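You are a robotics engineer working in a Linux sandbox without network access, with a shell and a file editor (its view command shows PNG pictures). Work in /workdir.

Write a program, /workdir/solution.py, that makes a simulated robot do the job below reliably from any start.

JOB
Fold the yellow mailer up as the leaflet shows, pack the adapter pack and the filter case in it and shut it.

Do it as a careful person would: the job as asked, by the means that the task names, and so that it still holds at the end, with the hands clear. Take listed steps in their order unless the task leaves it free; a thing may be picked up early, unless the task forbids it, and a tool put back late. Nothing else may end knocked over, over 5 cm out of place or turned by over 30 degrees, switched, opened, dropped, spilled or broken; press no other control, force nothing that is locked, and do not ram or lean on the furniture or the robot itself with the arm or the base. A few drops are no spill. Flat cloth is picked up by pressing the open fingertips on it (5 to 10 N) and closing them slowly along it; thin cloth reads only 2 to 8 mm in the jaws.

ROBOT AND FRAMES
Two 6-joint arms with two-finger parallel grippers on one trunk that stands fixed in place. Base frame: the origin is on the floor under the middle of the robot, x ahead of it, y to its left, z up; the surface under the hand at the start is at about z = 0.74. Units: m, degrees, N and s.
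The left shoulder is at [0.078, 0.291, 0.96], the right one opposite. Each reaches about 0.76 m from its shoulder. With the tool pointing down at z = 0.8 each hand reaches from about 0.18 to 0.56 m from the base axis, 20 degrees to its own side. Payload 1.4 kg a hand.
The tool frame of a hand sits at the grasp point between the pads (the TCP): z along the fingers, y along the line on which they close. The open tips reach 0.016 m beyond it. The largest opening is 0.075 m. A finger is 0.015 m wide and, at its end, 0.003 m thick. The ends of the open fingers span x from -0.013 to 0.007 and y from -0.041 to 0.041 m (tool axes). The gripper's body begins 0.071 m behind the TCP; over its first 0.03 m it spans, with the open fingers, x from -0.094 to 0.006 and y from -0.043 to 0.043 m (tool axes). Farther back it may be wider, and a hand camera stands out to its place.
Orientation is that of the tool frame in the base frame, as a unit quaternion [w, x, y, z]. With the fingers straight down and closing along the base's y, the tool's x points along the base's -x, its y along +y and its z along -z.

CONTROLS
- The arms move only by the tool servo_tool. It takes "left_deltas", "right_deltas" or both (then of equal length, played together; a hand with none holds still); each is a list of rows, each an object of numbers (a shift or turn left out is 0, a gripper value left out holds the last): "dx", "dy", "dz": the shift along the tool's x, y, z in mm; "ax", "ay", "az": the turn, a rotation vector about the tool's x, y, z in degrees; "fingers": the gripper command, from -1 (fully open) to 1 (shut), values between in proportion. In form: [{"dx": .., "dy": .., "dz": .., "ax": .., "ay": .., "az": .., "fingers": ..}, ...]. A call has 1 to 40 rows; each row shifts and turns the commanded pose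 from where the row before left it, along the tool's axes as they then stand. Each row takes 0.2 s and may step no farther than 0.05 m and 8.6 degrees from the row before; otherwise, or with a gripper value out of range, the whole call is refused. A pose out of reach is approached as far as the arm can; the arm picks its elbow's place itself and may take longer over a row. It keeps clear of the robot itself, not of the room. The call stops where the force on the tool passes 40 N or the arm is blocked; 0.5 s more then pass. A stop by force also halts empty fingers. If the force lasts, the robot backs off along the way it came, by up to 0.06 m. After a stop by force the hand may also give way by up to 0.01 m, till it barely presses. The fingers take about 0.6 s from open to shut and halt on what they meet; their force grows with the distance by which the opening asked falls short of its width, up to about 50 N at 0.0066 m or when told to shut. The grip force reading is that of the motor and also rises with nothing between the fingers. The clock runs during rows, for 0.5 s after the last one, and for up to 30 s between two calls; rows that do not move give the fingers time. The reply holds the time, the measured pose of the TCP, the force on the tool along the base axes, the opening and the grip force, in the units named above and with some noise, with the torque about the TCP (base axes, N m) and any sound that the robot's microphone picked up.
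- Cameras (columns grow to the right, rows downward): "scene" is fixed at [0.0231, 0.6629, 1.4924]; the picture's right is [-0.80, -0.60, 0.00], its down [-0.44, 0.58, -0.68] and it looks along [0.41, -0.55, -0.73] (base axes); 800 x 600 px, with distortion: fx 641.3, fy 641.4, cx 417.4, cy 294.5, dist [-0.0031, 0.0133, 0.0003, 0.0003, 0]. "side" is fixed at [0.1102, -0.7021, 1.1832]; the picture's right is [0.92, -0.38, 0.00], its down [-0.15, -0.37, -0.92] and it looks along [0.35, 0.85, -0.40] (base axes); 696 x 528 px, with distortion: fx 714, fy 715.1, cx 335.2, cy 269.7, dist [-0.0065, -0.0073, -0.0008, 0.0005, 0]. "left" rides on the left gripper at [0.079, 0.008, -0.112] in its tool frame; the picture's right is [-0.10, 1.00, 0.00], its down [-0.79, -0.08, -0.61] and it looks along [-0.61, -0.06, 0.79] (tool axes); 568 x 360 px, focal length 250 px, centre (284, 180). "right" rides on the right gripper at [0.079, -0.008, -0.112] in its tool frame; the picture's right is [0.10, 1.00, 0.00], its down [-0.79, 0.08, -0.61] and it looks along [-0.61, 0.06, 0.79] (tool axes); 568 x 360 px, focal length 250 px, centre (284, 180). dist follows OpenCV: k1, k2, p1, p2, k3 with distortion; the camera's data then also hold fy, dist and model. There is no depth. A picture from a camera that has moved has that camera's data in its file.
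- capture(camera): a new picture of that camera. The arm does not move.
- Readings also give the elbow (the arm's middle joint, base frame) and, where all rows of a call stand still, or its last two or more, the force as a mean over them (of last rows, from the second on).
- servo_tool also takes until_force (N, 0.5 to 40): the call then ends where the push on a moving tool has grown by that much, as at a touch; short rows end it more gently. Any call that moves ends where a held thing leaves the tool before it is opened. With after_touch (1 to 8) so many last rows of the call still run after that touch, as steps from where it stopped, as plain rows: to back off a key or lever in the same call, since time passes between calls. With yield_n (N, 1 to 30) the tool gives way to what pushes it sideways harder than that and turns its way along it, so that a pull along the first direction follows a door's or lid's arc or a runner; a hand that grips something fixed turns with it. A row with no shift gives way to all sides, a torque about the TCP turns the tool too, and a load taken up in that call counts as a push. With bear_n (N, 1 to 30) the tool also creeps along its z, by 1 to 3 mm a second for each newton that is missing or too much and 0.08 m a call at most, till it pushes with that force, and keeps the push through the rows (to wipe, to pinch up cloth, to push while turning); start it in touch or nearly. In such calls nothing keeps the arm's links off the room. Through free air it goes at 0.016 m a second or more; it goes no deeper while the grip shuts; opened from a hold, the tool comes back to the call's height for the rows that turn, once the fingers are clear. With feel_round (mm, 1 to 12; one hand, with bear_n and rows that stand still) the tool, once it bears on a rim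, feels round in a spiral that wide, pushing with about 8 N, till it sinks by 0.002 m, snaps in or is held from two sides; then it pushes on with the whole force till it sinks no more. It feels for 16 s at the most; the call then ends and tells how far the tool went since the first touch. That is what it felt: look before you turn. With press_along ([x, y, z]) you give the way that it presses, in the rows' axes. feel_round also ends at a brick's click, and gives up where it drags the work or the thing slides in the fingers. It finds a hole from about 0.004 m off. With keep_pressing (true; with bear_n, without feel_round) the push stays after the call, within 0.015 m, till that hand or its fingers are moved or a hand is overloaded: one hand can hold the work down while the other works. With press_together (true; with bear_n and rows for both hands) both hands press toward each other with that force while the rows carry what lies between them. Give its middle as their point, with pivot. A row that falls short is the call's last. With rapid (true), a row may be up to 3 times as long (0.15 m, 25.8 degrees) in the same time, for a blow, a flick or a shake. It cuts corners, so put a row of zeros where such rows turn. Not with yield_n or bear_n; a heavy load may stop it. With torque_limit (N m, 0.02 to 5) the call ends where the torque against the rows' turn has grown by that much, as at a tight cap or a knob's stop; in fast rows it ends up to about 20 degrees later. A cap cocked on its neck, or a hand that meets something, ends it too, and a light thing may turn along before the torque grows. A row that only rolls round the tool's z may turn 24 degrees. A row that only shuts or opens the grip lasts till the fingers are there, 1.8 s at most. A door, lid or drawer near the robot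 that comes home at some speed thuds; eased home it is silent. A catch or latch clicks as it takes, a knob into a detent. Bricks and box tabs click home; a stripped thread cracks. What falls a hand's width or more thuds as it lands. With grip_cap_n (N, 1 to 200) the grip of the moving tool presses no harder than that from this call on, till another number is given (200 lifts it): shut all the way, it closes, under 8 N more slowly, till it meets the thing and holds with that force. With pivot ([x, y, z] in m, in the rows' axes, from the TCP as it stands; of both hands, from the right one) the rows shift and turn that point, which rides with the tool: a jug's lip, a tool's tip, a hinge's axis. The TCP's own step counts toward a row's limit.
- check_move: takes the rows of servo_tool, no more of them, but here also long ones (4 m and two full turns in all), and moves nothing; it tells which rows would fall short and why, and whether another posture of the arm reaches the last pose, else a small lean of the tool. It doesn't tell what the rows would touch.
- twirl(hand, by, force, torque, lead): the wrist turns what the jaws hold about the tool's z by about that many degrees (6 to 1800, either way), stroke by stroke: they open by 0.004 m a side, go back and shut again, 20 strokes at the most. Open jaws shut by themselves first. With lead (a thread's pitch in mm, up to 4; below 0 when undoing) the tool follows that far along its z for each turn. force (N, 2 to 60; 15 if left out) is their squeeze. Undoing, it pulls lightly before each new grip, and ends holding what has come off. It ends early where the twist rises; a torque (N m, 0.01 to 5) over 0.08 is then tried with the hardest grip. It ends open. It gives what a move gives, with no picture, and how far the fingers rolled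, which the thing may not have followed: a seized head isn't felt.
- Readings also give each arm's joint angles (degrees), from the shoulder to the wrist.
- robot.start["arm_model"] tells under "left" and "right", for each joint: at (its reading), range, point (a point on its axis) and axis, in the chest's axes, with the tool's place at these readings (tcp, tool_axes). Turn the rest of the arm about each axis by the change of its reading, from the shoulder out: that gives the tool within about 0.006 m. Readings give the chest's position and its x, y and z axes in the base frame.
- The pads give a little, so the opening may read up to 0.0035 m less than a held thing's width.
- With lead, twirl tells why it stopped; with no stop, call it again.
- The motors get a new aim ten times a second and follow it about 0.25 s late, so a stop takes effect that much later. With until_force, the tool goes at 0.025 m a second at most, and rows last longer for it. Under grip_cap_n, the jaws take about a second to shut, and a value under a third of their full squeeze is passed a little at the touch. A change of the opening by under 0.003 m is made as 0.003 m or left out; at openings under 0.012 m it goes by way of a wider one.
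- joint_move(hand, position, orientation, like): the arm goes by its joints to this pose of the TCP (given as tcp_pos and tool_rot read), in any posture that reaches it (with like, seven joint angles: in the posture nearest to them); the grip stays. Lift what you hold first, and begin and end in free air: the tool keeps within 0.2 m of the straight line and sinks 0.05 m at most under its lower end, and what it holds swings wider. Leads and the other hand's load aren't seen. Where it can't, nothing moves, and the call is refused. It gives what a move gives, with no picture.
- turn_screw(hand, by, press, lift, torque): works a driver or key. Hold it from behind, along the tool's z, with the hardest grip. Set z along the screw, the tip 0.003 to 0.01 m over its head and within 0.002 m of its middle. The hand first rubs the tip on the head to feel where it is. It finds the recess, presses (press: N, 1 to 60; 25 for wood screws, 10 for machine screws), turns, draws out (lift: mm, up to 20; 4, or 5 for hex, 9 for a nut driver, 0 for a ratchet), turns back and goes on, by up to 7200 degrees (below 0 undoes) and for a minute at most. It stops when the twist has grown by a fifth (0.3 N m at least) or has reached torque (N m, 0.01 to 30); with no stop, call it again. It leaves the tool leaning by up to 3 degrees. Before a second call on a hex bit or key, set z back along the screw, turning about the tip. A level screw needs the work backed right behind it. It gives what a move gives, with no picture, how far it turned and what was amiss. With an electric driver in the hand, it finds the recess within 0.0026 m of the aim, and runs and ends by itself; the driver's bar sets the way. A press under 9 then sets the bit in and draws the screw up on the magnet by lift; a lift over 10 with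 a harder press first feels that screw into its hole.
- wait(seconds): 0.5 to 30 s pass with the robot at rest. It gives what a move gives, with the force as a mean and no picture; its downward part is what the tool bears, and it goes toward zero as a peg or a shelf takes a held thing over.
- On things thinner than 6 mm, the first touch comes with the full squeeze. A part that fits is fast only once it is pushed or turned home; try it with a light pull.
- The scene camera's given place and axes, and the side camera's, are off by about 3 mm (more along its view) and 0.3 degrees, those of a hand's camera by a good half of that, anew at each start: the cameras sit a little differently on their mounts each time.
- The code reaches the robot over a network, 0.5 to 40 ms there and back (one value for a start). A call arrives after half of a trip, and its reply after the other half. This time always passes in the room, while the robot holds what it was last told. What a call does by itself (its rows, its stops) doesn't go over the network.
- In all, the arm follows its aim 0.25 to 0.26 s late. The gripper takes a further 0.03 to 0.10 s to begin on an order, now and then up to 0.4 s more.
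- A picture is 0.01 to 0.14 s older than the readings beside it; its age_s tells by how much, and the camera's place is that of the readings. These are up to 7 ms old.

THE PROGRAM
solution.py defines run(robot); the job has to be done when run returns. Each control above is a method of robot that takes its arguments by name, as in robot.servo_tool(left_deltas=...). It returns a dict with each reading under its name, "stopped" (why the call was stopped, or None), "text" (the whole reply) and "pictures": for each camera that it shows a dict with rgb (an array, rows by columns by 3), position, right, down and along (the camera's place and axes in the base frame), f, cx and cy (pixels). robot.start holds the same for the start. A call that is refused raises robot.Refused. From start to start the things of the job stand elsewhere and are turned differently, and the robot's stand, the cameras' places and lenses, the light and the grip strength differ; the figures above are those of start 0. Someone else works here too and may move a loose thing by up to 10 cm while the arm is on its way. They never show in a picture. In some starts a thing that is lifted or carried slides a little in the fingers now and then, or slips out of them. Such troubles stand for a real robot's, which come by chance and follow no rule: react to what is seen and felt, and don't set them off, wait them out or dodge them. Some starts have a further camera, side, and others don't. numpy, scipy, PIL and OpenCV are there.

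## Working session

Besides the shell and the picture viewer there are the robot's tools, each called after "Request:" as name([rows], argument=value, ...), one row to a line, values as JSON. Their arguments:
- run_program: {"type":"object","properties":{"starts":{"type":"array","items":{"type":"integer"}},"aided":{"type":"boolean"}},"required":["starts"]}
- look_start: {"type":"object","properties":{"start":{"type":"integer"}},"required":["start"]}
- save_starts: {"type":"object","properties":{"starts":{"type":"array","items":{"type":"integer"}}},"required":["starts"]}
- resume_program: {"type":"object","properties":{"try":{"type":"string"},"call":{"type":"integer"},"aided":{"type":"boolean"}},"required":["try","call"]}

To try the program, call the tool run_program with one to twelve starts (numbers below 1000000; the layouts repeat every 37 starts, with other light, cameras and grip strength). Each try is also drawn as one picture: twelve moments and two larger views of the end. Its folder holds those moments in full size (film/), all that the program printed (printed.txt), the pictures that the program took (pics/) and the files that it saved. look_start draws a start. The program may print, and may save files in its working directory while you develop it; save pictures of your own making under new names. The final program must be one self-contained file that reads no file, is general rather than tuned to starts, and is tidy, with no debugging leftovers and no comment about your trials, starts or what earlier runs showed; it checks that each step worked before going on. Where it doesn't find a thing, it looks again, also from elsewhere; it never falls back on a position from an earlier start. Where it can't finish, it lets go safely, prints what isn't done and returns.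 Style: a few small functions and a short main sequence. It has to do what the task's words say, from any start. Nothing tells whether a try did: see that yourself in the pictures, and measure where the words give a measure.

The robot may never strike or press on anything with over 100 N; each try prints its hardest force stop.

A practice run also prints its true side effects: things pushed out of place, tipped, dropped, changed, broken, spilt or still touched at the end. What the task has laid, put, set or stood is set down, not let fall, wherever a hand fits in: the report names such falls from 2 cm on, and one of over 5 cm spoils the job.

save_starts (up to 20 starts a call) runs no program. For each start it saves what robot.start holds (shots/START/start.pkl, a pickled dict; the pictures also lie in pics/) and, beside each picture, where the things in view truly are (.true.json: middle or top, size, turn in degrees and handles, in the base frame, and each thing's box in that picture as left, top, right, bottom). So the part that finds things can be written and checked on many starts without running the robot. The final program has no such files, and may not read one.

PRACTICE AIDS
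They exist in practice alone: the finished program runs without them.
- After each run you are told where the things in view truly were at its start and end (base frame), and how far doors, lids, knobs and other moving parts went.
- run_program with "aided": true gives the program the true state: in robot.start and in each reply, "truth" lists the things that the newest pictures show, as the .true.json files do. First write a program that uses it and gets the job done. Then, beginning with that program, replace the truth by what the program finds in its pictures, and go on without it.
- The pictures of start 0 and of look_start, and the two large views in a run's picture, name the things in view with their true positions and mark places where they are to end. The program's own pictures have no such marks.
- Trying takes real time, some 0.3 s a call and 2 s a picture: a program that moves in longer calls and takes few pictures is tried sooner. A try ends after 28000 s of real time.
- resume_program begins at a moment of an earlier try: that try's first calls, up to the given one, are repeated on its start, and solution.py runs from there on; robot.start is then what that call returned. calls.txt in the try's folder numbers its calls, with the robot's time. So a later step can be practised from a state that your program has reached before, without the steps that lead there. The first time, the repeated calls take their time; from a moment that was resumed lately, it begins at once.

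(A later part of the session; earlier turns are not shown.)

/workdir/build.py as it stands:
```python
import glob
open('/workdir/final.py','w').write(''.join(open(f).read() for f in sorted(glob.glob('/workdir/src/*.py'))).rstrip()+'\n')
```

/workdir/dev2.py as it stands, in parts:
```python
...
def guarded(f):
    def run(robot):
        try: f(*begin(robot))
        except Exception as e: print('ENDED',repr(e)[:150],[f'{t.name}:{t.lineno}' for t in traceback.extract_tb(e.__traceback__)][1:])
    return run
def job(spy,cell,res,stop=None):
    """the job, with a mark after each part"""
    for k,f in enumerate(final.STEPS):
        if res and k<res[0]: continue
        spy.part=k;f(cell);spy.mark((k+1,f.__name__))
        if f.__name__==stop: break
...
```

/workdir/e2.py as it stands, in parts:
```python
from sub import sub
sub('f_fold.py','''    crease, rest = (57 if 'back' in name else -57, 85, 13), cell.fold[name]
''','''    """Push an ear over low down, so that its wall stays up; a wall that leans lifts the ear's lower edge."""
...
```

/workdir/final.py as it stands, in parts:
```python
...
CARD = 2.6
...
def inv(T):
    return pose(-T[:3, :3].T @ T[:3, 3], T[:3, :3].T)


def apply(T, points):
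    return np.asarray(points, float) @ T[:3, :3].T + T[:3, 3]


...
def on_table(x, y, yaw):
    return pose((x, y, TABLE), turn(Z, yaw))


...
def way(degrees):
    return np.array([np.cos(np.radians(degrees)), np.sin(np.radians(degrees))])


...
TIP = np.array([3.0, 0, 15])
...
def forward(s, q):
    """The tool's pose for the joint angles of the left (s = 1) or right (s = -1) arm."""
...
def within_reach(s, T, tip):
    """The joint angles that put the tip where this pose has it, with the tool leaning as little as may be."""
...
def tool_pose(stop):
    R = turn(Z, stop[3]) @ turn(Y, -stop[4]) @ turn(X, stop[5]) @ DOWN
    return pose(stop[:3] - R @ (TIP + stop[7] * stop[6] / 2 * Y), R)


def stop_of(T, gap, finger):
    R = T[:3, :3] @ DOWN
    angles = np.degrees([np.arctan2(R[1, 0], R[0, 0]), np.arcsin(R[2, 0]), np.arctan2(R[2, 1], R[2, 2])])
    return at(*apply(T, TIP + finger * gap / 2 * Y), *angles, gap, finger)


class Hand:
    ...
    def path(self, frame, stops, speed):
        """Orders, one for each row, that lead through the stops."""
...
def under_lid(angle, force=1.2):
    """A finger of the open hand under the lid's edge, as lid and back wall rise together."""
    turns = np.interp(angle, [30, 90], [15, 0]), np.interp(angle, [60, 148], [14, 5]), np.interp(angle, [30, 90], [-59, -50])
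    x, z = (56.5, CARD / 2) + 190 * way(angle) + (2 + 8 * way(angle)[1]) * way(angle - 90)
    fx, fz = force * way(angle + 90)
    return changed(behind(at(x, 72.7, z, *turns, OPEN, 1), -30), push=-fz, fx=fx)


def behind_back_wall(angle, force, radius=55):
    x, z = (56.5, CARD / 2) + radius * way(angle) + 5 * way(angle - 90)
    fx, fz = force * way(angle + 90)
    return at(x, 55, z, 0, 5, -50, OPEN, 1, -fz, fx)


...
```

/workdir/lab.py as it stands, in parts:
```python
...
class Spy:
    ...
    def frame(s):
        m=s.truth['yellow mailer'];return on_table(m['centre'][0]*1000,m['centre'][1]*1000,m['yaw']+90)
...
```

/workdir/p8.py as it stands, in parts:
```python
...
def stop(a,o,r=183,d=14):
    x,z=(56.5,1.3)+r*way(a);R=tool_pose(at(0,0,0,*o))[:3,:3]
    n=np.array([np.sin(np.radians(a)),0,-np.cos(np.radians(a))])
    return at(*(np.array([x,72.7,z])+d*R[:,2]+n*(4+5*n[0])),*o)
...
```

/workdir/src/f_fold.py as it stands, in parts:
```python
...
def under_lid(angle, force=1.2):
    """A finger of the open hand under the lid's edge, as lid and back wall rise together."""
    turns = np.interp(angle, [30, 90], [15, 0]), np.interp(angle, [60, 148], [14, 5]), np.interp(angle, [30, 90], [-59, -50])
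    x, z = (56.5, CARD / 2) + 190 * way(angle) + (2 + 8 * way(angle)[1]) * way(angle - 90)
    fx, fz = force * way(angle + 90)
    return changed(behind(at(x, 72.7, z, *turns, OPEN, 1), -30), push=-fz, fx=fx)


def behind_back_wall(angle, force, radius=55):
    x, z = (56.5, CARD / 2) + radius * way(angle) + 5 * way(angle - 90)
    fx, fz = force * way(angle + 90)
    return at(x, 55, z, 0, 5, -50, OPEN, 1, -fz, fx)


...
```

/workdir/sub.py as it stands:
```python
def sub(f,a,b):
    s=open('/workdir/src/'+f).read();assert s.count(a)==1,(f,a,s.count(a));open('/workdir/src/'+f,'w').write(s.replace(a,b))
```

```bash
cd /workdir; cat src/a_model.py; cat src/c_arms.py
```

```text
import re

import cv2
import numpy as np
from scipy.ndimage import map_coordinates
from scipy.optimize import least_squares

X, Y, Z = np.eye(3)
TABLE = 740.0
CARD = 2.6
YELLOW = 0.54


class Failed(Exception):
    """A step that did not work."""


# ---------------------------------------------------------------- geometry

def turn(axis, degrees):
    return cv2.Rodrigues(np.radians(np.asarray(axis, float) * degrees))[0]


def rotvec(R):
    return np.degrees(cv2.Rodrigues(R)[0].ravel())


def pose(p=(0, 0, 0), R=np.eye(3)):
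    T = np.eye(4)
    T[:3, :3], T[:3, 3] = R, p
    return T


def inv(T):
    return pose(-T[:3, :3].T @ T[:3, 3], T[:3, :3].T)


def apply(T, points):
    return np.asarray(points, float) @ T[:3, :3].T + T[:3, 3]


def shift(v):
    """The pose for a shift and a rotation vector."""
    return pose(v[:3], turn(v[3:], 1))


def unshift(T):
    return np.r_[T[:3, 3], rotvec(T[:3, :3])]


def on_table(x, y, yaw):
    return pose((x, y, TABLE), turn(Z, yaw))


def place_of(T):
    return np.array([T[0, 3], T[1, 3], np.degrees(np.arctan2(T[1, 0], T[0, 0]))])


def wrap(degrees, period=360):
    return (degrees + period / 2) % period - period / 2


def way(degrees):
    return np.array([np.cos(np.radians(degrees)), np.sin(np.radians(degrees))])


def about(point, axis, degrees):
    R = turn(axis, degrees)
    return pose(point - R @ point, R)


WORLD = on_table(0, 0, 0)


# ---------------------------------------------------------------- the blank
# Mailer frame: origin under the middle of the floor, x towards the lid, y to the left.

def whole(half):
    return half + [(x, -y) for x, y in half[::-1]]


def cut_panels():
    """name: (parent, a point on the crease, way out from the crease, outline)"""
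    ear = [(59, 85), (59, 133), (63, 137.7), (99.5, 137.7), (113.8, 113), (115.5, 85)]
    panels = {
        'floor': (None, None, None, whole([(-56.5, 88.2), (56.5, 88.2)])),
        'front wall': ('floor', (-56.5, 0), -X,
                       whole([(-106.5, 1), (-109.7, 7.8), (-117.6, 11), (-117.6, 85), (-56.5, 85)])),
        'back wall': ('floor', (56.5, 0), X, whole([(56.5, 85), (117.5, 85)])),
        'lid': ('back wall', (117.5, 0), X, whole([(117.5, 77.3), (227.3, 77.3)])),
        'tuck flap': ('lid', (227.3, 0), X,
                      whole([(227.3, 72.7), (262, 72.6), (272.5, 69.2), (279, 62.7), (282.1, 53)]))}
    for side, s in (('left', 1), ('right', -1)):
        for name, parent, crease, outline in (
                ('front ear', 'front wall', 85, [(-x, y) for x, y in ear]),
                ('back ear', 'back wall', 85, ear),
                ('outer wall', 'floor', 88.2, [(-57.5, 88.2), (-57.5, 149.3), (57.5, 149.3), (57.5, 88.2)]),
                ('wall top', f'{side} outer wall', 149.3, [(-54, 149.3), (-53.8, 156.2), (53.8, 156.2), (54, 149.3)]),
                ('inner wall', f'{side} wall top', 156.2, [(-53.8, 156.2), (-51, 215.9), (51, 215.9), (53.8, 156.2)]),
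                ('lid wing', 'lid', 77.3, [(119.5, 77.3), (122.5, 88.5), (128, 98.3), (138.7, 110.2), (152.4, 120.4),
                                           (168, 129.3), (202.5, 129.3), (220.7, 77.3)])):
            panels[f'{side} {name}'] = (parent, (0, s * crease), s * Y, [(x, s * y) for x, y in outline])
    return panels


PANELS = cut_panels()
NAMES = list(PANELS)
WALLS = ['front wall', 'back wall']
BOX = {name: 82 if 'top' in name else 98 if 'inner' in name else 90 for name in NAMES if 'wall' in name or 'ear' in name}
VERTEX = np.array([(x, y, 0) for panel in PANELS.values() for x, y in panel[3]])
VERTEX_OWNER = np.array([i for i, panel in enumerate(PANELS.values()) for _ in panel[3]])
VERTEX_ENDS = np.flatnonzero(np.diff(VERTEX_OWNER)) + 1
CORNER = np.array([125, 225])


def flat_map():
    """The panel at each place of the flat blank, in half millimetres; -1 beside it."""
    labels = np.full((900, 820), -1, np.int8)
    for i, (_, _, _, outline) in enumerate(PANELS.values()):
        cv2.fillPoly(labels, [np.round((outline + CORNER) * 32).astype(np.int32)], i, shift=4)
    return labels


LABELS = flat_map()


def panel_at(points):
    u, v = np.round((points[:, :2] + CORNER) * 2).astype(int).T
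    return LABELS[v.clip(0, 899), u.clip(0, 819)]


def rim_points():
    """Points round each panel: panel, place, outward normal, and whether the card is cut there."""
    rows = []
    for i, (_, _, _, outline) in enumerate(PANELS.values()):
        P = np.c_[outline, np.zeros(len(outline))]
        Q = np.roll(P, -1, 0)
        sense = np.sign(np.cross(P, Q)[:, 2].sum())
        for a, b in zip(P, Q):
            length = np.linalg.norm(b - a)
            normal = sense * np.cross(b - a, Z) / length
            rows += [(i, *(a + (b - a) * t / length), *normal) for t in np.arange(3, length - 2.9, 4)]
    rows = np.array(rows)
    place, normal = rows[:, 1:4], rows[:, 4:]
    return rows[:, 0].astype(int), place, normal, panel_at(place + 0.8 * normal) < 0


OWNER, RIM, NORMAL, CUT = rim_points()


def panel_poses(fold):
    """Each panel's pose in the mailer frame; its own z = 0 is the middle of the card."""
    poses = {'floor': pose((0, 0, CARD / 2))}
    for name in NAMES[1:]:
        parent, point, out, _ = PANELS[name]
        poses[name] = poses[parent] @ about(np.r_[point, 0], (out[1], -out[0], 0), fold[name])
    return np.array(list(poses.values()))


def carry(poses, owner, points):
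    return np.einsum('nij,nj->ni', poses[owner, :3, :3], points) + poses[owner, :3, 3]


class Mailer:
    """Where the mailer lies and how far each crease is folded."""

    def __init__(self, frame, fold=None):
        self.frame = frame
        self.fold = dict(fold or dict.fromkeys(NAMES[1:], 0.0))

    def corners(self):
        return carry(self.frame @ panel_poses(self.fold), VERTEX_OWNER, VERTEX)

    def rim(self):
        """Points round all its panels, in its own frame."""
        return carry(panel_poses(self.fold), OWNER, RIM)


# ---------------------------------------------------------------- the arms

DOWN = np.diag([-1.0, 1, -1])
FLANGE = pose((166.3, 0, -44), np.array([[0, 0, 1.0], [0, 1, 0], [-1, 0, 0]]))
TIP = np.array([3.0, 0, 15])
ROOM = np.array([[-143, -83, 40, -82, 8, -112], [168, 113, 168, 82, 172, 112]])
STIFFNESS = np.array([350, 420, 160, 21, 21, 14.0])
OPEN = 75.0
AXES = 'dx', 'dy', 'dz', 'ax', 'ay', 'az', 'fingers'
SHORTFALL = r'(left|right) hand out of reach.*?row (\d+):.*?short by ([\d.]+) m and ([\d.]+) degrees'


def forward(s, q):
    """The tool's pose for the joint angles of the left (s = 1) or right (s = -1) arm."""
    T = np.eye(4)
    for p, axis, angle in (((60, 300 * s, 960), -s * Z, q[0]), ((20, 0, 0), Y, q[1]), ((0, 0, 264), Y, q[2] - 90),
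                           ((245, 0, 60), Y, q[3]), ((74, 0, 0), s * Z, q[4] - 90), ((0, 0, 0), -s * X, q[5])):
        T = T @ pose(p, turn(axis, angle))
    return T @ FLANGE


def joints(s, T):
    wrist = T @ inv(FLANGE)
    x, y, z = wrist[:3, 3] - (60, 300 * s, 960)
    swing = np.degrees(np.arctan2(y, x))
    R = turn(Z, -swing) @ wrist[:3, :3]
    aside = np.degrees(np.arcsin(np.clip(R[1, 0], -1, 1)))
    dip = wrap(np.degrees(np.arctan2(-R[2, 0], R[0, 0])) - 90) + 90
    R = (turn(Y, dip) @ turn(Z, aside)).T @ R
    r = np.hypot(x, y) - 20 - 74 * np.cos(np.radians(dip))
    h = z + 74 * np.sin(np.radians(dip))
    upper, fore = 264, np.hypot(245, 60)
    d = np.clip(np.hypot(r, h), 20, upper + fore - 0.01)
    shoulder = 90 - np.degrees(np.arctan2(h, r) + np.arccos((upper ** 2 + d * d - fore ** 2) / (2 * upper * d)))
    elbow = 180 - np.degrees(np.arccos((upper ** 2 + fore ** 2 - d * d) / (2 * upper * fore)) - np.arctan2(60, 245))
    return np.array([-s * swing, shoulder, elbow, dip - shoulder - elbow + 90, 90 + s * aside,
                     -s * np.degrees(np.arctan2(R[2, 1], R[1, 1]))])


def within_reach(s, T, tip):
    """The joint angles that put the tip where this pose has it, with the tool leaning as little as may be."""
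    def misfit(q):
        reached = forward(s, q)
        return np.r_[3 * (apply(reached, tip) - apply(T, tip)), rotvec(T[:3, :3].T @ reached[:3, :3])]

    q = joints(s, T)
    if (q == q.clip(*ROOM)).all():
        return q
    return least_squares(misfit, q.clip(ROOM[0] + 0.01, ROOM[1] - 0.01), bounds=ROOM, xtol=1e-4).x


def at(x, y, z, yaw=0, pitch=0, roll=0, gap=0, finger=0, push=0, fx=0, fy=0):
    """A stop of the left hand; the right hand takes its mirror image. The fingertips are at x, y, z:
    the middle between them, or the tip on the tool's +y (finger = 1) or -y (finger = -1) side.
    At yaw 0 the jaws close along y and the camera is on the -x side. pitch lowers the camera's side,
    roll lowers the -y side. gap is the opening, push the force downward, fx and fy that along x and y."""
    return np.array([x, y, z, yaw, pitch, roll, gap, finger, push, fx, fy], float)


def changed(stop, **values):
    names = 'x y z yaw pitch roll gap finger push fx fy'.split()
    return np.array([values.get(name, old) for name, old in zip(names, stop)], float)


def above(stop, height):
    return changed(stop, z=stop[2] + height, push=0, fx=0, fy=0)


def behind(stop, distance):
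    """The stop drawn back along the fingers."""
    return np.r_[stop[:3] - distance * tool_pose(stop)[:3, 2], stop[3:8], 0, 0, 0]


def carried(stop, T):
    """The stop, with its force, taken along by a rigid motion."""
    fx, fy, fz = T[:3, :3] @ (stop[9], stop[10], -stop[8])
    return changed(stop_of(T @ tool_pose(stop), stop[6], stop[7]), push=-fz, fx=fx, fy=fy)


def tool_pose(stop):
    R = turn(Z, stop[3]) @ turn(Y, -stop[4]) @ turn(X, stop[5]) @ DOWN
    return pose(stop[:3] - R @ (TIP + stop[7] * stop[6] / 2 * Y), R)


def stop_of(T, gap, finger):
    R = T[:3, :3] @ DOWN
    angles = np.degrees([np.arctan2(R[1, 0], R[0, 0]), np.arcsin(R[2, 0]), np.arctan2(R[2, 1], R[2, 2])])
    return at(*apply(T, TIP + finger * gap / 2 * Y), *angles, gap, finger)


class Hand:
    """One arm: what it was last told, and how its true poses differ from its readings."""
    DOUBT = np.array([1, 1, 1, 3, 3, 3, 15, 15, 15, 1, 1, 1, 1.5, 1.5, 1.5, 0.2, 0.2, 0.2])

    def __init__(self, name, reply):
        self.name, self.s = name, 1 if name == 'left' else -1
        self.mirror = np.array([1, self.s, 1, self.s, 1, self.s, 1, self.s, 1, 1, self.s])
        self.set_errors(np.zeros(18))
        self.told = self.aim = self.reading(reply)
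        self.gap = min(OPEN, reply[name + '_gripper_width'] * 1000)

    def set_errors(self, errors):
        """Six joint offsets, the shift of the arm's foot and that of the camera."""
        foot = pose((60, 300 * self.s, 900))
        self.errors, self.foot, self.mount = errors, foot @ shift(errors[6:12]) @ inv(foot), shift(errors[12:])

    def reading(self, reply):
        w, *v = reply[self.name + '_tool_rot']
        sine = np.linalg.norm(v)
        return pose(np.array(reply[self.name + '_tcp_pos']) * 1000,
                    turn(np.array(v) / sine, 2 * np.degrees(np.arctan2(sine, w))))

    def true(self, reading):
        return self.foot @ forward(self.s, joints(self.s, reading) + self.errors[:6])

    def place_camera(self, picture):
        picture.pose = self.true(picture.reading) @ self.mount @ picture.on_tool
        return picture

    def order(self, frame, stop):
        """What to tell the arm so that it comes to this stop and pushes as asked."""
        tip = TIP + stop[7] * stop[6] / 2 * Y
        q = within_reach(self.s, inv(self.foot) @ frame @ tool_pose(stop), tip)
        if stop[8:].any():
            moved = np.array([apply(forward(self.s, q + 0.01 * e), tip) for e in np.eye(6)])
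            levers = (moved - apply(forward(self.s, q), tip)) / np.radians(0.01) / 1000
            q = q + np.degrees(levers @ frame[:3, :3] @ (stop[9], stop[10], -stop[8]) / STIFFNESS)
        return forward(self.s, q - self.errors[:6])

    def path(self, frame, stops, speed):
        """Orders, one for each row, that lead through the stops."""
        stops = np.atleast_2d(stops) * self.mirror
        here = stop_of(inv(frame) @ self.true(self.told), self.gap, stops[0, 7])
        rows = []
        for there in stops:
            short = wrap(here[3] - there[3])
            for way_round in (short, short - 360 * np.sign(short)):
                here[3] = there[3] + way_round
                orders = [self.order(frame, stop) for stop in np.linspace(here, there, 9)]
                if abs(np.diff([joints(self.s, order)[5] for order in orders])).max() < 120:
                    break
            steps = np.array([unshift(inv(a) @ b) for a, b in zip(orders, orders[1:])])
            seconds = 8 * max(np.linalg.norm(steps[:, :3], axis=1).max() / speed,
                              np.linalg.norm(steps[:, 3:], axis=1).max() / 41, abs(there[6] - here[6]) / 800)
            line = np.linspace(here, there, 2 + int(seconds / 0.2))[1:]
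            rows += [(self.order(frame, stop), stop[6]) for stop in line]
            here = there.copy()
        return rows

    def row(self, order, gap):
        step = unshift(inv(self.told) @ order)
        step = np.round(step / max(1, np.linalg.norm(step[:3]) / 49.5, np.linalg.norm(step[3:]) / 8.55), 2)
        self.told, self.aim, self.gap = self.told @ shift(step), order, gap
        values = np.r_[step, np.clip(1 - 2 * gap / OPEN, -1, 1)]
        return dict(zip(AXES, values.tolist()))


class Cell:
    """The robot and what is known of the things before it."""

    def __init__(self, robot):
        self.robot, self.reply = robot, robot.start
        self.hands = self.left, self.right = Hand('left', self.reply), Hand('right', self.reply)
        self.mailer = Mailer(WORLD)
        self.table, self.clicks, self.dragged_from = None, 0, []
        self.locked, self.inside, self.laid = set(), {}, set()

    @property
    def fold(self):
        return self.mailer.fold

    def other(self, hand):
        return self.right if hand is self.left else self.left

    def move(self, plans, speed=240, frame=None, may_slip=False, **options):
        """Lead each hand through its stops, given in the mailer frame unless another is named.
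        The joints' friction alone can trip the force stop, so the move is given up only if that repeats."""
        frame = self.mailer.frame if frame is None else frame
        paths = {hand: hand.path(frame, stops, speed) for hand, stops in plans.items()}
        hitches = trips = 0
        while any(paths.values()):
            count = min(40, max(map(len, paths.values())))
            done = self.send({hand: (path + [path[-1] if path else (hand.aim, hand.gap)] * count)[:count]
                              for hand, path in paths.items()}, options)
            stopped = self.reply['stopped']
            if stopped and not (may_slip and 'left the tool' in stopped):
                trips += 1
                if trips > 2 or 'the force on the tool' not in stopped:
                    raise Failed(f'the arm stopped: {stopped}')
            paths = {hand: paths.get(hand, [])[done:] for hand in (self.hands if stopped else paths)}
            astray = [hand for hand, path in paths.items() if not path and abs(unshift(inv(hand.told) @ hand.aim)).max() > 1]
            if astray and hitches < 4:
                hitches += 1
                paths.update({hand: [(hand.aim, hand.gap)] for hand in astray})
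        if any(abs(unshift(inv(hand.told) @ hand.aim)).max() > 10 for hand in plans):
            raise Failed('a pose is out of reach')

    def send(self, paths, options):
        """One call of rows. Keeps track of what each arm holds to afterwards, and gives the number of rows done."""
        told = {hand: [hand.told] for hand in paths}
        rows = {hand.name + '_deltas': [] for hand in paths}
        for hand, path in paths.items():
            for order, gap in path:
                rows[hand.name + '_deltas'].append(hand.row(order, gap))
                told[hand].append(hand.told)
            done = len(path)
        self.reply = self.robot.servo_tool(**rows, **options)
        self.clicks += 'click' in str(self.reply.get('heard'))
        if self.reply['stopped']:
            for hand in self.hands:
                hand.told = hand.reading(self.reply)
            return int(re.search(r'row (\d+)|$', self.reply['stopped'])[1] or done)
        shortfalls = {name: [float(v) for v in values] for name, *values in re.findall(SHORTFALL, self.reply['text'])}
        done = min([done] + [int(values[0]) for values in shortfalls.values()])
        for hand, poses in told.items():
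            _, metres, degrees = shortfalls.get(hand.name, (0, 0, 0))
            step = unshift(inv(poses[done - 1]) @ poses[done])
            length = np.linalg.norm(step[:3]) + 2 * np.linalg.norm(step[3:]) + 1e-6
            hand.told = poses[done - 1] @ shift(step * max(1 - (1000 * metres + 2 * degrees) / length, 0))
        return done

    def can_reach(self, hand, stops, frame):
        """Ask the robot whether the hand can follow these stops."""
        orders = [order for order, _ in hand.path(frame, stops, 240)]
        orders = [hand.told] + orders[::-1 - len(orders) // 40][::-1]
        rows = [dict(zip(AXES, unshift(inv(a) @ b).tolist())) for a, b in zip(orders, orders[1:])]
        return 'fall short' not in self.robot.check_move(**{hand.name + '_deltas': rows})['text']

    def wait(self, seconds):
        self.reply = self.robot.wait(seconds=seconds)

    def gap(self, hand):
        return min(OPEN, self.reply[hand.name + '_gripper_width'] * 1000)

    def tip(self, hand, finger=0, frame=None):
        """Where the hand's fingertips are, in the terms of its stops."""
        T = inv(self.mailer.frame if frame is None else frame) @ hand.true(hand.reading(self.reply))
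        return stop_of(T, self.gap(hand), finger * hand.s) * hand.mirror

    def look(self, hand):
        """A picture from the hand's camera, with the camera's true pose. The hand rests in free air,
        so its reading also shows whether the track of its orders has been lost."""
        picture = Picture(self.robot.capture(camera=hand.name)['pictures'][hand.name])
        picture.reading = hand.reading(self.reply)
        if abs(unshift(inv(hand.told) @ picture.reading)).max() > 5:
            hand.told = picture.reading
        picture.on_tool = inv(picture.reading) @ picture.pose
        return hand.place_camera(picture)


def park(cell, *hands):
    """Take these hands out of the way, to their own sides."""
    middle = 0.8 * cell.mailer.frame[1, 3]
    cell.move({hand: [at(340, 330 + hand.s * middle, 200, gap=hand.gap)] for hand in hands}, frame=WORLD)


def back_off(cell):
    """Let go of the card and draw both hands back and up."""
    for hand in cell.hands:
        here = cell.tip(hand, frame=WORLD)
        here = changed(here, gap=min(OPEN, here[6] + 20))
        back = behind(here, np.clip(220 - here[2], 0, 70))
        stops = [here, here, back, changed(back, z=max(back[2], 200))]
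        for _ in range(3):
            try:
                cell.move({hand: stops}, speed=120, frame=WORLD, may_slip=True)
                break
            except Failed:
                stops = stops[-1:]


def press(cell, hand, stop, height=40, frame=None):
    """Come down on the flat card and push on it. Gives the height at which the finger feels it."""
    cell.move({hand: [above(stop, height), above(stop, 8)]}, frame=frame)
    cell.move({hand: [above(stop, 0), above(stop, 0), stop, stop]}, speed=50, frame=frame)
    return np.clip(cell.tip(hand, stop[7], frame)[2], CARD - 5, CARD + 2)
```

```bash
cd /workdir; cat src/i_main.py; cat src/h_lid.py; cat dev2.py; cat sol_dev.py
```

```text
# ---------------------------------------------------------------- the job

def achieve(cell, what, done, act, *args, loose=(), tries=3, anywhere=False, passable=None):
    """Act, look, and act again until it is done; after the last try it has to be passable at least."""
    for _ in range(tries):
        if done():
            return
        if not anywhere and cell.fold['lid'] < 20:
            make_room(cell, 2.5)
        before = dict(cell.fold)
        try:
            act(cell, *args)
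        except Failed as trouble:
            print(f'{what}: {trouble}')
            back_off(cell)
        survey(cell, loose, before)
    if not (passable or done)():
        raise Failed(f'could not {what}')


def slide(cell):
    (move_box if cell.fold['front wall'] > 50 else move_blank)(cell)


def make_room(cell, leeway=1):
    achieve(cell, 'slide the mailer within reach', lambda: in_place(cell, leeway), slide, tries=10, anywhere=True,
            passable=lambda: in_place(cell, leeway + 1))


def lay_out(cell):
    find_blank(cell)
    cell.table = Table(calibrate(cell), cell.mailer)
    make_room(cell)
    calibrate(cell)


def raise_walls(cell):
    achieve(cell, 'fold the front wall', lambda: cell.fold['front wall'] > 78, fold_next_wall,
            loose=['front wall'] + EARS[::2], tries=12)
    achieve(cell, 'fold the back wall', lambda: cell.fold['back wall'] > 82, fold_next_wall, loose=WALLS + EARS, tries=6)


def fold_all_ears(cell):
    make_room(cell)
    for hand in (cell.right, cell.left):
        achieve(cell, f'fold the {hand.name} ears', lambda: ears_at(cell, hand) >= EAR_ANGLE, fold_ears, hand, loose=WALLS + EARS,
                tries=4, passable=lambda: ears_at(cell, hand) >= 72)


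def lock_sides(cell):
    for hand in cell.hands:
        make_room(cell)
        achieve(cell, f'lock the {hand.name} side', lambda: hand.name in cell.locked, fold_side, hand,
                loose=[f'{hand.name} outer wall'])


def pack_goods(cell):
    for name in GOODS:
        make_room(cell)
        achieve(cell, f'pack the {name}', lambda: is_packed(cell, name), pack, name, tries=4)


def fold_lid_flaps(cell):
    achieve(cell, 'fold the tuck flap', lambda: cell.fold['tuck flap'] > 50, fold_tuck, loose=LID)
    for hand, wing in zip(cell.hands, WINGS):
        achieve(cell, f'fold the {wing}', lambda: cell.fold[wing] > 87, fold_wing, hand, loose=LID)


def shut(cell):
    achieve(cell, 'shut the lid', lambda: cell.fold['lid'] > 84, shut_lid, loose=LID)


STEPS = [lay_out, raise_walls, fold_all_ears, lock_sides, pack_goods, fold_lid_flaps, shut]


def run(robot):
    cell = Cell(robot)
    for i, step in enumerate(STEPS):
        try:
            step(cell)
        except (Failed, robot.Refused) as trouble:
            back_off(cell)
            print(f'Stopped: {trouble}. Not done:', ', '.join(s.__name__.replace('_', ' ') for s in STEPS[i:]))
            return
    print('The mailer is folded, packed and shut.')
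# ---------------------------------------------------------------- the lid

WINGS = ['left lid wing', 'right lid wing']
LID = ['lid', 'tuck flap'] + WINGS


def on_panel(name, stop, lid, tuck=0):
    """A stop given for the upright lid and tuck flap, taken along with the named panel as they bend."""
    upright = {**Mailer(WORLD).fold, **BOX}
    i = NAMES.index(name)
    return carried(stop, panel_poses({**upright, 'lid': lid, 'tuck flap': tuck})[i] @ inv(panel_poses(upright)[i]))


def on_tuck(tuck, lid, pitch, y, gap=0, push=0):
    return changed(on_panel('tuck flap', at(56.5, y, 197.4, -90, pitch, 0, gap), lid, tuck), push=push)


def fold_tuck(cell):
    """Grip the tuck flap from the side and bend it over, pressing the light box down."""
    hand, rest, lid = cell.right, cell.fold['tuck flap'], cell.fold['lid']
    astride = on_tuck(rest, lid, 80, 48, 40)
    cell.move({hand: [changed(astride, x=0, y=160), changed(astride, y=130), astride]})
    cell.move({hand: [on_tuck(rest, lid, 80, 48)] * 4}, grip_cap_n=200)
    cell.move({hand: [on_tuck(rest, lid, 80, 48, push=6)] * 2}, speed=50)
    cell.move({hand: [on_tuck(a, -a / 8, 85, 48, push=7) for a in beyond(rest, [30, 60, 90, 122])]}, speed=80)
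    cell.wait(8)
    astride = on_tuck(72, -5, 82, 48, 30)
    cell.move({hand: [on_tuck(a, -10, 85, 48, push=7) for a in (100, 80)] + [changed(astride, gap=0), astride, astride]},
              speed=90, may_slip=True)
    cell.move({hand: [changed(astride, y=130)]}, may_slip=True)
    cell.fold.update({'tuck flap': 67, 'lid': 0})


def fold_wing(cell, hand):
    """The other hand holds the lid by its tuck flap while this one pushes its wing over."""
    def on_wing(angle, force=0, back=0):
        return on_panel('lid', behind_flap((56.5, 77.3, 128), angle, force, back), -10)

    holder, name, last = cell.other(hand), f'{hand.name} lid wing', 159 if hand is cell.left else 154
    rest, tuck, lid = cell.fold[name], cell.fold['tuck flap'] + 3, cell.fold['lid']
    astride, start = on_tuck(tuck, lid, 25, 10, 50), on_wing(rest, back=15)
    cell.move({holder: [behind(astride, 45), astride], hand: [changed(start, x=0, y=180), changed(start, y=170)]})
    cell.move({holder: [changed(astride, gap=0)] * 4}, grip_cap_n=200)
    cell.move({holder: [changed(astride, gap=0, push=7)] * 2 + [on_tuck(tuck + 5, -10, 25, 10, push=7)] * 2}, speed=50)
    cell.move({hand: [start]})
    cell.move({hand: [on_wing(a, 0.8 + a / 70) for a in [rest] + beyond(rest, [20, 45, 70, 90, 115, 140, last])]}, speed=80)
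    cell.wait(10)
    cell.move({hand: [on_wing(115, 1), on_wing(90), on_wing(70), changed(on_wing(70), y=150)]}, speed=120)
    astride = on_tuck(tuck, 0, 25, 10, 50)
    cell.move({holder: [changed(astride, gap=0), astride, astride]}, may_slip=True)
    cell.move({holder: [behind(astride, 45)]}, may_slip=True)
    cell.fold.update({name: 90, 'lid': 0})


def spanning(near, far, finger, force):
    """The left hand across the lid, with its fingertips at these places (x, z)."""
    dx, dz = np.subtract(far, near) / (1, way(15)[0])
    x, z = far if finger > 0 else near
    return at(x, -45, z, -90, 15, np.degrees(np.arctan2(dz, dx)), np.hypot(dx, dz), finger, -force[1], force[0])


def tucking(lid, tuck, on_flap=0, on_lid=0):
    """One finger bends the tuck flap in while the other bears on the lid."""
    angle, slope = 90 + lid + tuck, np.interp(lid, [0, 20, 60], [3, 20, 35])
    out = 30 * way(angle) + CARD / 2 * way(angle - 90)
    near = (56.5, 62.4) + 110 * way(90 + lid) + out
    far = near + way(slope) * (CARD / 2 - out @ way(lid)) / way(slope - lid)[0]
    return spanning(near, far, -1, on_flap * way(angle + 90) - on_lid * way(lid))


def pressing_lid(lid, near, force):
    return spanning(near, (56.5, 62.4) + 80 * way(90 + lid) + CARD / 2 * way(lid), 1, -force * way(lid))


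def shut_lid(cell):
    """One hand backs the box; the other brings the lid down with the tuck flap bent in, and presses it home."""
    left, right = cell.hands
    lid, tuck, backing = max(cell.fold['lid'], 0), cell.fold['tuck flap'], at(65, 60, 46, -4, 0, -55)
    aside = changed(backing, yaw=4, x=76, y=140, z=70)
    over = changed(tucking(lid, tuck), gap=48)
    cell.move({right: [changed(aside, x=0, y=170, z=100), aside, changed(backing, yaw=2, x=74, y=110)],
               left: [at(-20, 150, 220, -40, 15, 0, 48, -1), changed(over, y=40, z=215), changed(over, z=200)]})
    cell.move({right: [changed(backing, yaw=0, x=72), backing, backing]}, speed=60)
    cell.move({left: [changed(tucking(lid, a, 3), gap=48) for a in beyond(tuck, [90, 110])]}, speed=60)
    cell.move({left: [tucking(lid, 113, 3, 0.5)] * 2}, speed=60, may_slip=True)
    for angles in ((15, 30), (45,), (60,), (71,)):
        if angles[-1] > lid:
            cell.move({left: [tucking(a, np.interp(a, [30, 60], [113, 123]), 3, 0.5 + a / 40) for a in angles if a > lid]},
                      speed=60, may_slip=True)
    for stop in ((77, (-53, 71), 3), (83, (-65, 71), 4), (90, (-78, 66), 5), (90, (-78, 66), 9)):
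        cell.move({left: [pressing_lid(*stop)] * 2}, speed=60, may_slip=True)
    cell.wait(10)
    stop = pressing_lid(90, (-78, 66), 0)
    cell.move({left: [stop, above(stop, 80)], right: [changed(backing, yaw=2, x=74), aside]}, may_slip=True)
    cell.fold.update({'lid': 90, 'tuck flap': 90})


"""development harness round final.py: truth, marks, resume"""
import os,sys,pickle,copy,time,traceback
import numpy as np
import final
from final import *
np.set_printoptions(precision=1,suppress=True,linewidth=220)
SHORT={n:''.join(w[0] for w in n.split()) for n in NAMES[1:]};SHORT['lid']='lid'
LONG={v:k for k,v in SHORT.items()}
class Spy:
    def __init__(s,robot):
        s.robot=robot;s.start=robot.start;s.Refused=robot.Refused;s.truth={};s.n=0;s.cell=None;s.now={};s.part=0;s.last=robot.start;s.log=open('log.txt','w');s.note(robot.start);s.t0=time.time()
    def note(s,r):
        for t in r.get('truth',[]): s.truth[t['name'].replace('yellow mailer ','')]=t
    def key(s):
        r=s.last;return np.r_[np.r_[r['left_tcp_pos'],r['right_tcp_pos'],r['left_gripper_width']/3,r['right_gripper_width']/3]*1000,r['left_joint angles'],r['right_joint angles']]
    def mark(s,name):
        s.say(f'MARK {name} call {s.n} t={s.last["clock"]} real={time.time()-s.t0:.0f}')
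        if os.environ.get('DRY'): return
        d={k:v for k,v in s.cell.__dict__.items() if k not in('robot','reply')}
        pickle.dump((s.key(),name,s.n,s.truth,d),open(f'/workdir/marks/{os.getpid()}_{time.time():.3f}.pkl','wb'))
    def restore(s):
        if s.start['clock']==0: return None
        best=3;got=None
        for f in sorted(os.listdir('/workdir/marks'),key=lambda f:f.split('_')[1]):
            e=pickle.load(open('/workdir/marks/'+f,'rb'));d=np.abs(e[0]-s.key()).sum()
            if d<best+.5: best=min(best,d);got=e
        assert got,'no mark here'
        s.n=got[2];s.truth={**got[3],**s.truth};s.cell.__dict__.update(got[4]);print('resumed at',got[1],s.n);return got[1]
    def say(s,*a,out=False):
        print(*a,file=s.log,flush=True)
        if out: print(*a)
    def place(s):
        m=s.truth.get('yellow mailer')
        return np.array([m['centre'][0]*1000,m['centre'][1]*1000,wrap(m['yaw']+90)]) if m else np.zeros(3)
    def state(s):
        if 'yellow mailer' not in s.truth: return ''
        m=s.truth['yellow mailer'];now={SHORT[n]:round(s.truth[n]['now']) for n in NAMES[1:] if n in s.truth}
        now.update(M=(*s.place().round().astype(int).tolist(),round(m['centre'][2]*1000)-741,m.get('tilt')))
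        for n in('adapter pack','filter case','goods tray'):
            if n in s.truth: t=s.truth[n];now[n[:3]]=(*[round(v*1000) for v in t['centre']],round(t['yaw']),t.get('tilt'))
        old=s.now;s.now=now
        return ' '.join(f'{k}={v}'.replace(' ','') for k,v in now.items() if old.get(k,0)!=v)
    def __getattr__(s,k):
        def call(**kw):
            r=getattr(s.robot,k)(**kw);s.n+=1;s.note(r)
            if 'left_tcp_pos' in r: s.last=r
            f=next(f for f in traceback.extract_stack()[::-1][1:] if f.name not in('move','send','look','wait','press','<listcomp>','<dictcomp>'))
            t='';c=s.cell
            if k=='servo_tool':
                c.reply=r
                for h in(c.left,c.right):
                    if h.name+'_deltas' in kw:
                        p=c.tip(h);o=(stop_of(inv(c.mailer.frame)@h.true(h.told),0,0)*h.mirror)[:3]
                        t+=f" {h.name[0].upper()}{p[:3].round().astype(int).tolist()}{(p[:3]-o).round().astype(int).tolist()}w{p[6]:.0f}F{np.round(r[h.name+'_wrist_force']).astype(int).tolist()}".replace(', ',',')
            s.say(s.n,f'{f.name}:{f.lineno}'+t,k if k!='servo_tool' else '',s.state(),r.get('heard') or '')
            for e in r:
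                if ('reach' in e or 'clear' in e) and k!='check_move': s.say('  !KEY',s.n,f.name,e[:5],str(r[e])[8:100],out=True)
            if r.get('stopped'): s.say('  !STOP',s.n,f.name,r['stopped'][:100],out=True)
            if k=='capture' and not os.environ.get('DRY'):
                pickle.dump(dict(pic=r['pictures'][kw['camera']],reply={a:b for a,b in s.last.items() if a not in('pictures','arm_model')},truth=dict(s.truth),cam=kw['camera'],where=f.name,
                    errors={h.name:h.errors for h in(c.left,c.right)},frame=c.mailer.frame,fold=dict(c.mailer.fold)),open(f'pic{s.n:03d}.pkl','wb'))
            return r
        return call
def watch(spy,name,after):
    f=getattr(final,name)
    def g(*a,**k):
        r=f(*a,**k);after(r,*a,**k);return r
    setattr(final,name,g)
def begin(robot):
    spy=Spy(robot);cell=Cell(spy);spy.cell=cell
    def located(r,P,guesses,loose):
        m,share=r;T=spy.truth
        spy.say(f'  seen {share:.2f} {outline_share(P,m):.2f}',place_of(m.frame),place_of(m.frame)-spy.place() if T else '',' '.join(f"{SHORT[n]}={m.fold[n]:.0f}"+(f"/{T[n]['now']:.0f}" if n in T else '') for n in loose))
    watch(spy,'locate',located)
    def good(r,p,name):
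        t=spy.truth.get(name);spy.say('  good',name[:3],r,np.array([t['centre'][0]*1000,t['centre'][1]*1000,t['yaw']+90]) if t else '')
    watch(spy,'see_good',good)
    watch(spy,'solve_errors',lambda r,S,f:spy.say(f'  solved {r[0]:.1f}',[len(v) for v in S.values()],place_of(r[1]),spy.place(),out=True))
    watch_steps(spy,cell)
    return spy,cell,spy.restore()
def guarded(f):
    def run(robot):
        try: f(*begin(robot))
        except Exception as e: print('ENDED',repr(e)[:150],[f'{t.name}:{t.lineno}' for t in traceback.extract_tb(e.__traceback__)][1:])
    return run
def job(spy,cell,res,stop=None):
    """the job, with a mark after each part"""
    for k,f in enumerate(final.STEPS):
        if res and k<res[0]: continue
        spy.part=k;f(cell);spy.mark((k+1,f.__name__))
        if f.__name__==stop: break
def watch_steps(spy,cell):
    f=final.achieve
    def achieve(cell,what,done,act,*a,**k):
        n=[0]
        def counted(*b): n[0]+=1;spy.say('ACT',what,n[0]);act(*b)
        try: f(cell,what,done,counted,*a,**k)
        finally:
            if n[0]>1+('front wall' in what): spy.say(f'{what} x{n[0]}',out=True)
        if n[0] and spy.part>0: spy.mark((spy.part,what))
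    final.achieve=achieve
class Free:
    def crowding(s,*a): return 0
def adopt(spy,cell,run):
    """take calibration from a logged run of the same start, and the state from the truth"""
    import glob
    d=pickle.load(open(sorted(glob.glob(f'/workdir/runs/{run}/pic*.pkl'))[-1],'rb'))
    for h in cell.hands: h.set_errors(d['errors'][h.name])
    for c in('scene','left','right'): spy.capture(camera=c)
    cell.mailer=Mailer(on_table(*spy.place()))
    cell.fold.update({n:spy.truth[n]['now'] for n in NAMES[1:] if n in spy.truth})
    cell.table=Free()
def raw(f):
    def run(robot):
        spy=Spy(robot);spy.restore=lambda:None
        import dev2;old=dev2.Spy;dev2.Spy=lambda r:spy
        try: f(*begin(robot)[:2])
        except Exception as e: print('ENDED',repr(e)[:150],[f'{t.name}:{t.lineno}' for t in traceback.extract_tb(e.__traceback__)][1:])
    return run
import sys;sys.path.insert(0,'/workdir')
from dev2 import *
run=guarded(job)
```

```bash
cd /workdir; grep -n "MARK" runs/113_start2964/log.txt | head -20; grep -n "MARK" runs/113_start2968/log.txt | head -20; awk '/raise_back_wall|fold_back_wall/' runs/113_start2964/log.txt | cut -c1-330 | head -40; ls
```

```text
111:MARK (1, 'lay_out') call 98 t=131.7 real=233
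164:MARK (1, 'fold the front wall') call 141 t=222.5 real=350
191:MARK (1, 'fold the back wall') call 164 t=285.9 real=456
192:MARK (2, 'raise_walls') call 164 t=285.9 real=456
204:MARK (2, 'slide the mailer within reach') call 173 t=302.5 real=477
221:MARK (2, 'fold the right ears') call 187 t=349.8 real=548
241:MARK (2, 'fold the left ears') call 204 t=404.9 real=630
242:MARK (3, 'fold_all_ears') call 204 t=404.9 real=630
264:MARK (3, 'lock the left side') call 223 t=440.0 real=698
287:MARK (3, 'lock the right side') call 243 t=470.6 real=755
288:MARK (4, 'lock_sides') call 243 t=470.6 real=755
327:MARK (4, 'pack the adapter pack') call 273 t=523.7 real=818
94:MARK (1, 'lay_out') call 84 t=111.9 real=191
122:MARK (1, 'fold the front wall') call 106 t=165.6 real=254
147:MARK (1, 'fold the back wall') call 128 t=226.8 real=357
148:MARK (2, 'raise_walls') call 128 t=226.8 real=357
160:MARK (2, 'slide the mailer within reach') call 137 t=243.2 real=379
177:MARK (2, 'fold the right ears') call 151 t=289.9 real=450
197:MARK (2, 'fold the left ears') call 168 t=345.6 real=535
198:MARK (3, 'fold_all_ears') call 168 t=345.6 real=535
220:MARK (3, 'lock the left side') call 187 t=380.5 real=605
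243:MARK (3, 'lock the right side') call 207 t=411.2 real=665
244:MARK (4, 'lock_sides') call 207 t=411.2 real=665
292:MARK (4, 'pack the adapter pack') call 245 t=477.3 real=741
327:MARK (4, 'pack the filter case') call 272 t=520.2 real=791
328:MARK (5, 'pack_goods') call 272 t=520.2 real=791
341:MARK (5, 'fold the tuck flap') call 282 t=549.9 real=827
367:MARK (5, 'slide the mailer within reach') call 303 t=601.1 real=888
393:MARK (5, 'slide the mailer within reach') call 324 t=650.1 real=944
142 raise_back_wall:969 L[248,76,57][-5,4,-4]w75F[-8,-2,2] R[-58,53,34][1,1,5]w40F[1,-1,1]   
143 raise_back_wall:971 R[-77,54,69][-1,2,-2]w3F[1,0,4]  fw=45 M=(372,144,8,45,1) 
144 raise_back_wall:972 L[253,56,37][0,28,-4]w75F[2,2,-1]  M=(371,143,8,42,2) 
  !STOP 144 raise_back_wall stopped in row 5 (left hand): the force on the tool passed its limit at 40 N (the readings are from 
145 raise_back_wall:972 L[250,26,40][-2,-2,-1]w75F[-5,0,0] R[-77,53,69][-1,1,-2]w3F[-1,-5,2]  M=(372,146,8,45,1) 
146 raise_back_wall:973 R[-58,51,80][1,-1,1]w40F[0,1,-2]  fw=82 bw=2 lid=1 M=(372,146,8,3,3) 
147 raise_back_wall:974 R[-45,118,84][0,-2,-1]w15F[5,3,-1]   
148 raise_back_wall:975 R[-16,75,13][4,-3,2]w0F[0,0,3]   
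149 raise_back_wall:975 R[-21,79,0][26,-30,25]w0F[2,1,16]  bw=4 lid=3 M=(372,145,7,0,0) 
150 raise_back_wall:976 L[18,24,196][3,-1,-1]w75F[6,2,0]  bw=98 lid=9 row=1 M=(371,145,8,0,0) 
151 raise_back_wall:977 wait lid=8 
152 raise_back_wall:978 L[219,26,119][-3,0,-3]w75F[3,0,2]  bw=42 lid=0 
153 raise_back_wall:979 R[0,183,18][0,-2,1]w70F[4,2,-1]  M=(371,145,8,1,0) 
154 fold_back_wall:990 R[0,184,13][0,-1,2]w70F[-2,0,2]   
155 fold_back_wall:990 R[-7,186,-1][23,-27,23]w69F[2,0,21]  row=0 
156 fold_back_wall:991 L[15,28,83][-3,-4,8]w74F[-5,-2,6]  bw=125 lid=1 tf=-79 lbe=0 riw=1 M=(361,145,10,1,0) 
157 fold_back_wall:993 L[-4,27,67][11,-12,23]w74F[3,8,24]  bw=142 tf=-68 lbe=-7 rbe=-7 riw=0 M=(361,145,10,0,0) 
158 fold_back_wall:994 wait bw=152 lbe=-44 rbe=-44 riw=1 
159 fold_back_wall:995 L[54,30,88][-5,-1,3]w75F[-5,-2,1]  bw=99 lbe=-22 rbe=-22 M=(361,145,10,1,0) 
160 fold_back_wall:996 L[-2,173,88][-2,-2,-2]w0F[3,2,-1]   
__pycache__
blank0.py
build.py
cal1.pkl
cal1.py
cal2.py
cal3.py
cal34.pkl
cal4.py
caps.pkl
caps.py
core.py
dev.py
dev2.py
dry.py
dry2.py
e1.py
e2.py
ears.py
env.py
feas.py
feas2.py
feas3.py
final.py
geo.py
gv.py
jumps.py
kin.py
lab.py
lib0.py
log.pkl
maps.pkl
marks
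marks.pkl
old
p1.py
p10.py
p11.py
p12.py
p13.py
p14.py
p15.py
p16.py
p17.py
p18.py
p2.py
p3.py
p4.py
p5.py
p6.py
p7.py
p8.py
p9.py
peek.py
pics
plan.py
runs
shots
sight34.pkl
sol_dev.py
solution.py
sp.npy
src
start0
state.pkl
stiff.py
stubs.py
sub.py
t1.py
t2.py
t_cal.py
t_cmp.py
t_col.py
t_f0.py
t_f15.py
t_f15b.py
t_find.py
t_good.py
t_good2.py
t_good3.py
t_gr.py
t_lid.py
t_loc.py
t_map.py
t_maps.py
t_sur.py
t_view.py
t_yel.py
tab.py
top.py
tp.py
v
```

```bash
cd /workdir; cat > t_up.py <<'EOF'
from final import *
import final
np.set_printoptions(precision=1,suppress=True,linewidth=200)
def fingers(stop,frame):
    tip=TIP+stop[7]*stop[6]/2*Y
    T=inv(frame)@forward(1,within_reach(1,frame@tool_pose(stop),tip))
    out=[]
    for s in (1,-1):
        p=apply(T,np.array([-3,s*stop[6]/2,16.]))
        d=p[[0,2]]-(56.5,1.3)
        out+=[np.hypot(*d),np.degrees(np.arctan2(d[1],d[0])),p[1]]
    return np.array(out),stop_of(T,75,1)[3:6]
if __name__=='__main__':
  for place in ((392,146,10),(360,146,8),(420,146,10),(392,110,0),(392,180,20)):
    print(place)
    for a in (35,50,65,80,90,104,120,130):
        print('  ',a,*fingers(under_lid(a),on_table(*place)))
    for a in ((126,2,100),(126,3),(154,14)):
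        print('  ',a,*fingers(behind_back_wall(*a),on_table(*place)))
EOF
python t_up.py | head -40
```

```text
(392, 146, 10)
   35 [196.6  27.   49.4 227.1  41.7   7.4] [ 13.8  14.  -58.2]
   50 [189.7  41.2  49.1 229.3  53.9   5.2] [ 10.  14. -56.]
   65 [182.6  56.3  48.9 230.   66.4   3.3] [  6.3  13.5 -53.8]
   80 [176.1  72.3  48.9 229.4  79.1   1.7] [  2.5  12.  -51.5]
   90 [172.7  83.5  49.  228.2  87.8   0.7] [ -0.   10.9 -50. ]
   104 [170.3  99.2  49.  227.7  99.3   0.7] [ -0.    9.5 -50. ]
   120 [169.4 117.6  49.  224.3 112.7   0.7] [ -0.    7.9 -50. ]
   130 [170.1 129.2  49.  220.7 121.2   0.7] [  0.    6.8 -50. ]
   (126, 2, 100) [ 96.9 120.2  54.2 150.8 110.9   6. ] [  0.   5. -50.]
   (126, 3) [ 52.3 115.2  54.2 108.  104.6   6. ] [ -0.   5. -50.]
   (154, 14) [ 50.1 145.3  54.2  97.4 118.3   6. ] [  0.   5. -50.]
(360, 146, 8)
   35 [196.6  27.   49.4 227.1  41.7   7.4] [ 13.8  14.  -58.2]
   50 [189.7  41.2  49.1 229.3  53.9   5.2] [ 10.  14. -56.]
   65 [182.6  56.3  48.9 230.   66.4   3.3] [  6.3  13.5 -53.8]
   80 [176.1  72.3  48.9 229.4  79.1   1.7] [  2.5  12.  -51.5]
   90 [172.7  83.5  49.  228.2  87.8   0.7] [  0.   10.9 -50. ]
   104 [170.3  99.2  49.  227.7  99.3   0.7] [  0.    9.5 -50. ]
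   120 [169.4 117.6  49.  224.3 112.7   0.7] [ -0.    7.9 -50. ]
   130 [170.1 129.2  49.  220.7 121.2   0.7] [  0.    6.8 -50. ]
   (126, 2, 100) [ 96.9 120.2  54.2 150.8 110.9   6. ] [ -0.   5. -50.]
   (126, 3) [ 52.3 115.2  54.2 108.  104.6   6. ] [ -0.   5. -50.]
   (154, 14) [ 50.1 145.3  54.2  97.4 118.3   6. ] [ -0.   5. -50.]
(420, 146, 10)
   35 [196.6  27.   49.4 227.1  41.7   7.4] [ 13.8  14.  -58.2]
   50 [189.7  41.2  49.1 229.3  53.9   5.2] [ 10.  14. -56.]
   65 [182.6  56.3  48.9 230.   66.4   3.3] [  6.3  13.5 -53.8]
   80 [176.1  72.3  48.9 229.4  79.1   1.7] [  2.5  12.  -51.5]
   90 [172.7  83.5  49.  228.2  87.8   0.7] [  0.   10.9 -50. ]
   104 [170.3  99.2  49.  227.7  99.3   0.7] [ -0.    9.5 -50. ]
   120 [169.4 117.6  49.  224.3 112.7   0.7] [  0.    7.9 -50. ]
   130 [170.1 129.2  49.  220.7 121.2   0.7] [  0.    6.8 -50. ]
   (126, 2, 100) [ 96.9 120.2  54.2 150.8 110.9   6. ] [ -0.   5. -50.]
   (126, 3) [ 52.3 115.2  54.2 108.  104.6   6. ] [ -0.   5. -50.]
   (154, 14) [ 50.1 145.3  54.2  97.4 118.3   6. ] [  0.   5. -50.]
(392, 110, 0)
   35 [196.6  27.   49.4 227.1  41.7   7.4] [ 13.8  14.  -58.2]
   50 [189.7  41.2  49.1 229.3  53.9   5.2] [ 10.  14. -56.]
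   65 [182.6  56.3  48.9 230.   66.4   3.3] [  6.3  13.5 -53.7]
```

```bash
cd /workdir; python - <<'EOF'
from sub import sub
sub('f_fold.py','''    """A finger of the open hand under the lid's edge, as lid and back wall rise together."""
''','''    """A finger of the open hand under the lid's edge, as lid and back wall rise together.
    It slides outwards, so that the other finger passes clear of the tuck flap's end."""
    radius = np.interp(angle, [20, 45], [190, 208])
''')
sub('f_fold.py','(56.5, CARD / 2) + 190 * way(angle)','(56.5, CARD / 2) + radius * way(angle)')
EOF
python build.py; python t_up.py | head -12
cat > solution.py <<'EOF'
import sys;sys.path.insert(0,'/workdir')
from dev2 import *
def test(spy,cell,res):
    job(spy,cell,res,'raise_walls')
run=guarded(test)
EOF
```

```text
(392, 146, 10)
   35 [207.3  27.4  49.4 237.8  41.4   7.4] [ 13.8  14.  -58.2]
   50 [207.5  42.   49.1 247.3  53.6   5.2] [ 10.  14. -56.]
   65 [200.4  57.   48.9 248.   66.3   3.3] [  6.3  13.5 -53.8]
   80 [194.   73.   48.9 247.4  79.1   1.7] [  2.5  12.  -51.5]
   90 [190.6  84.1  49.  246.1  88.    0.7] [ -0.   10.9 -50. ]
   104 [188.2  99.7  49.  245.7  99.6   0.7] [ -0.    9.5 -50. ]
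   120 [187.4 117.9  49.  242.2 113.2   0.7] [ -0.    7.9 -50. ]
   130 [188.1 129.3  49.  238.5 121.9   0.7] [  0.    6.8 -50. ]
   (126, 2, 100) [ 96.9 120.2  54.2 150.8 110.9   6. ] [  0.   5. -50.]
   (126, 3) [ 52.3 115.2  54.2 108.  104.6   6. ] [ -0.   5. -50.]
   (154, 14) [ 50.1 145.3  54.2  97.4 118.3   6. ] [  0.   5. -50.]
```

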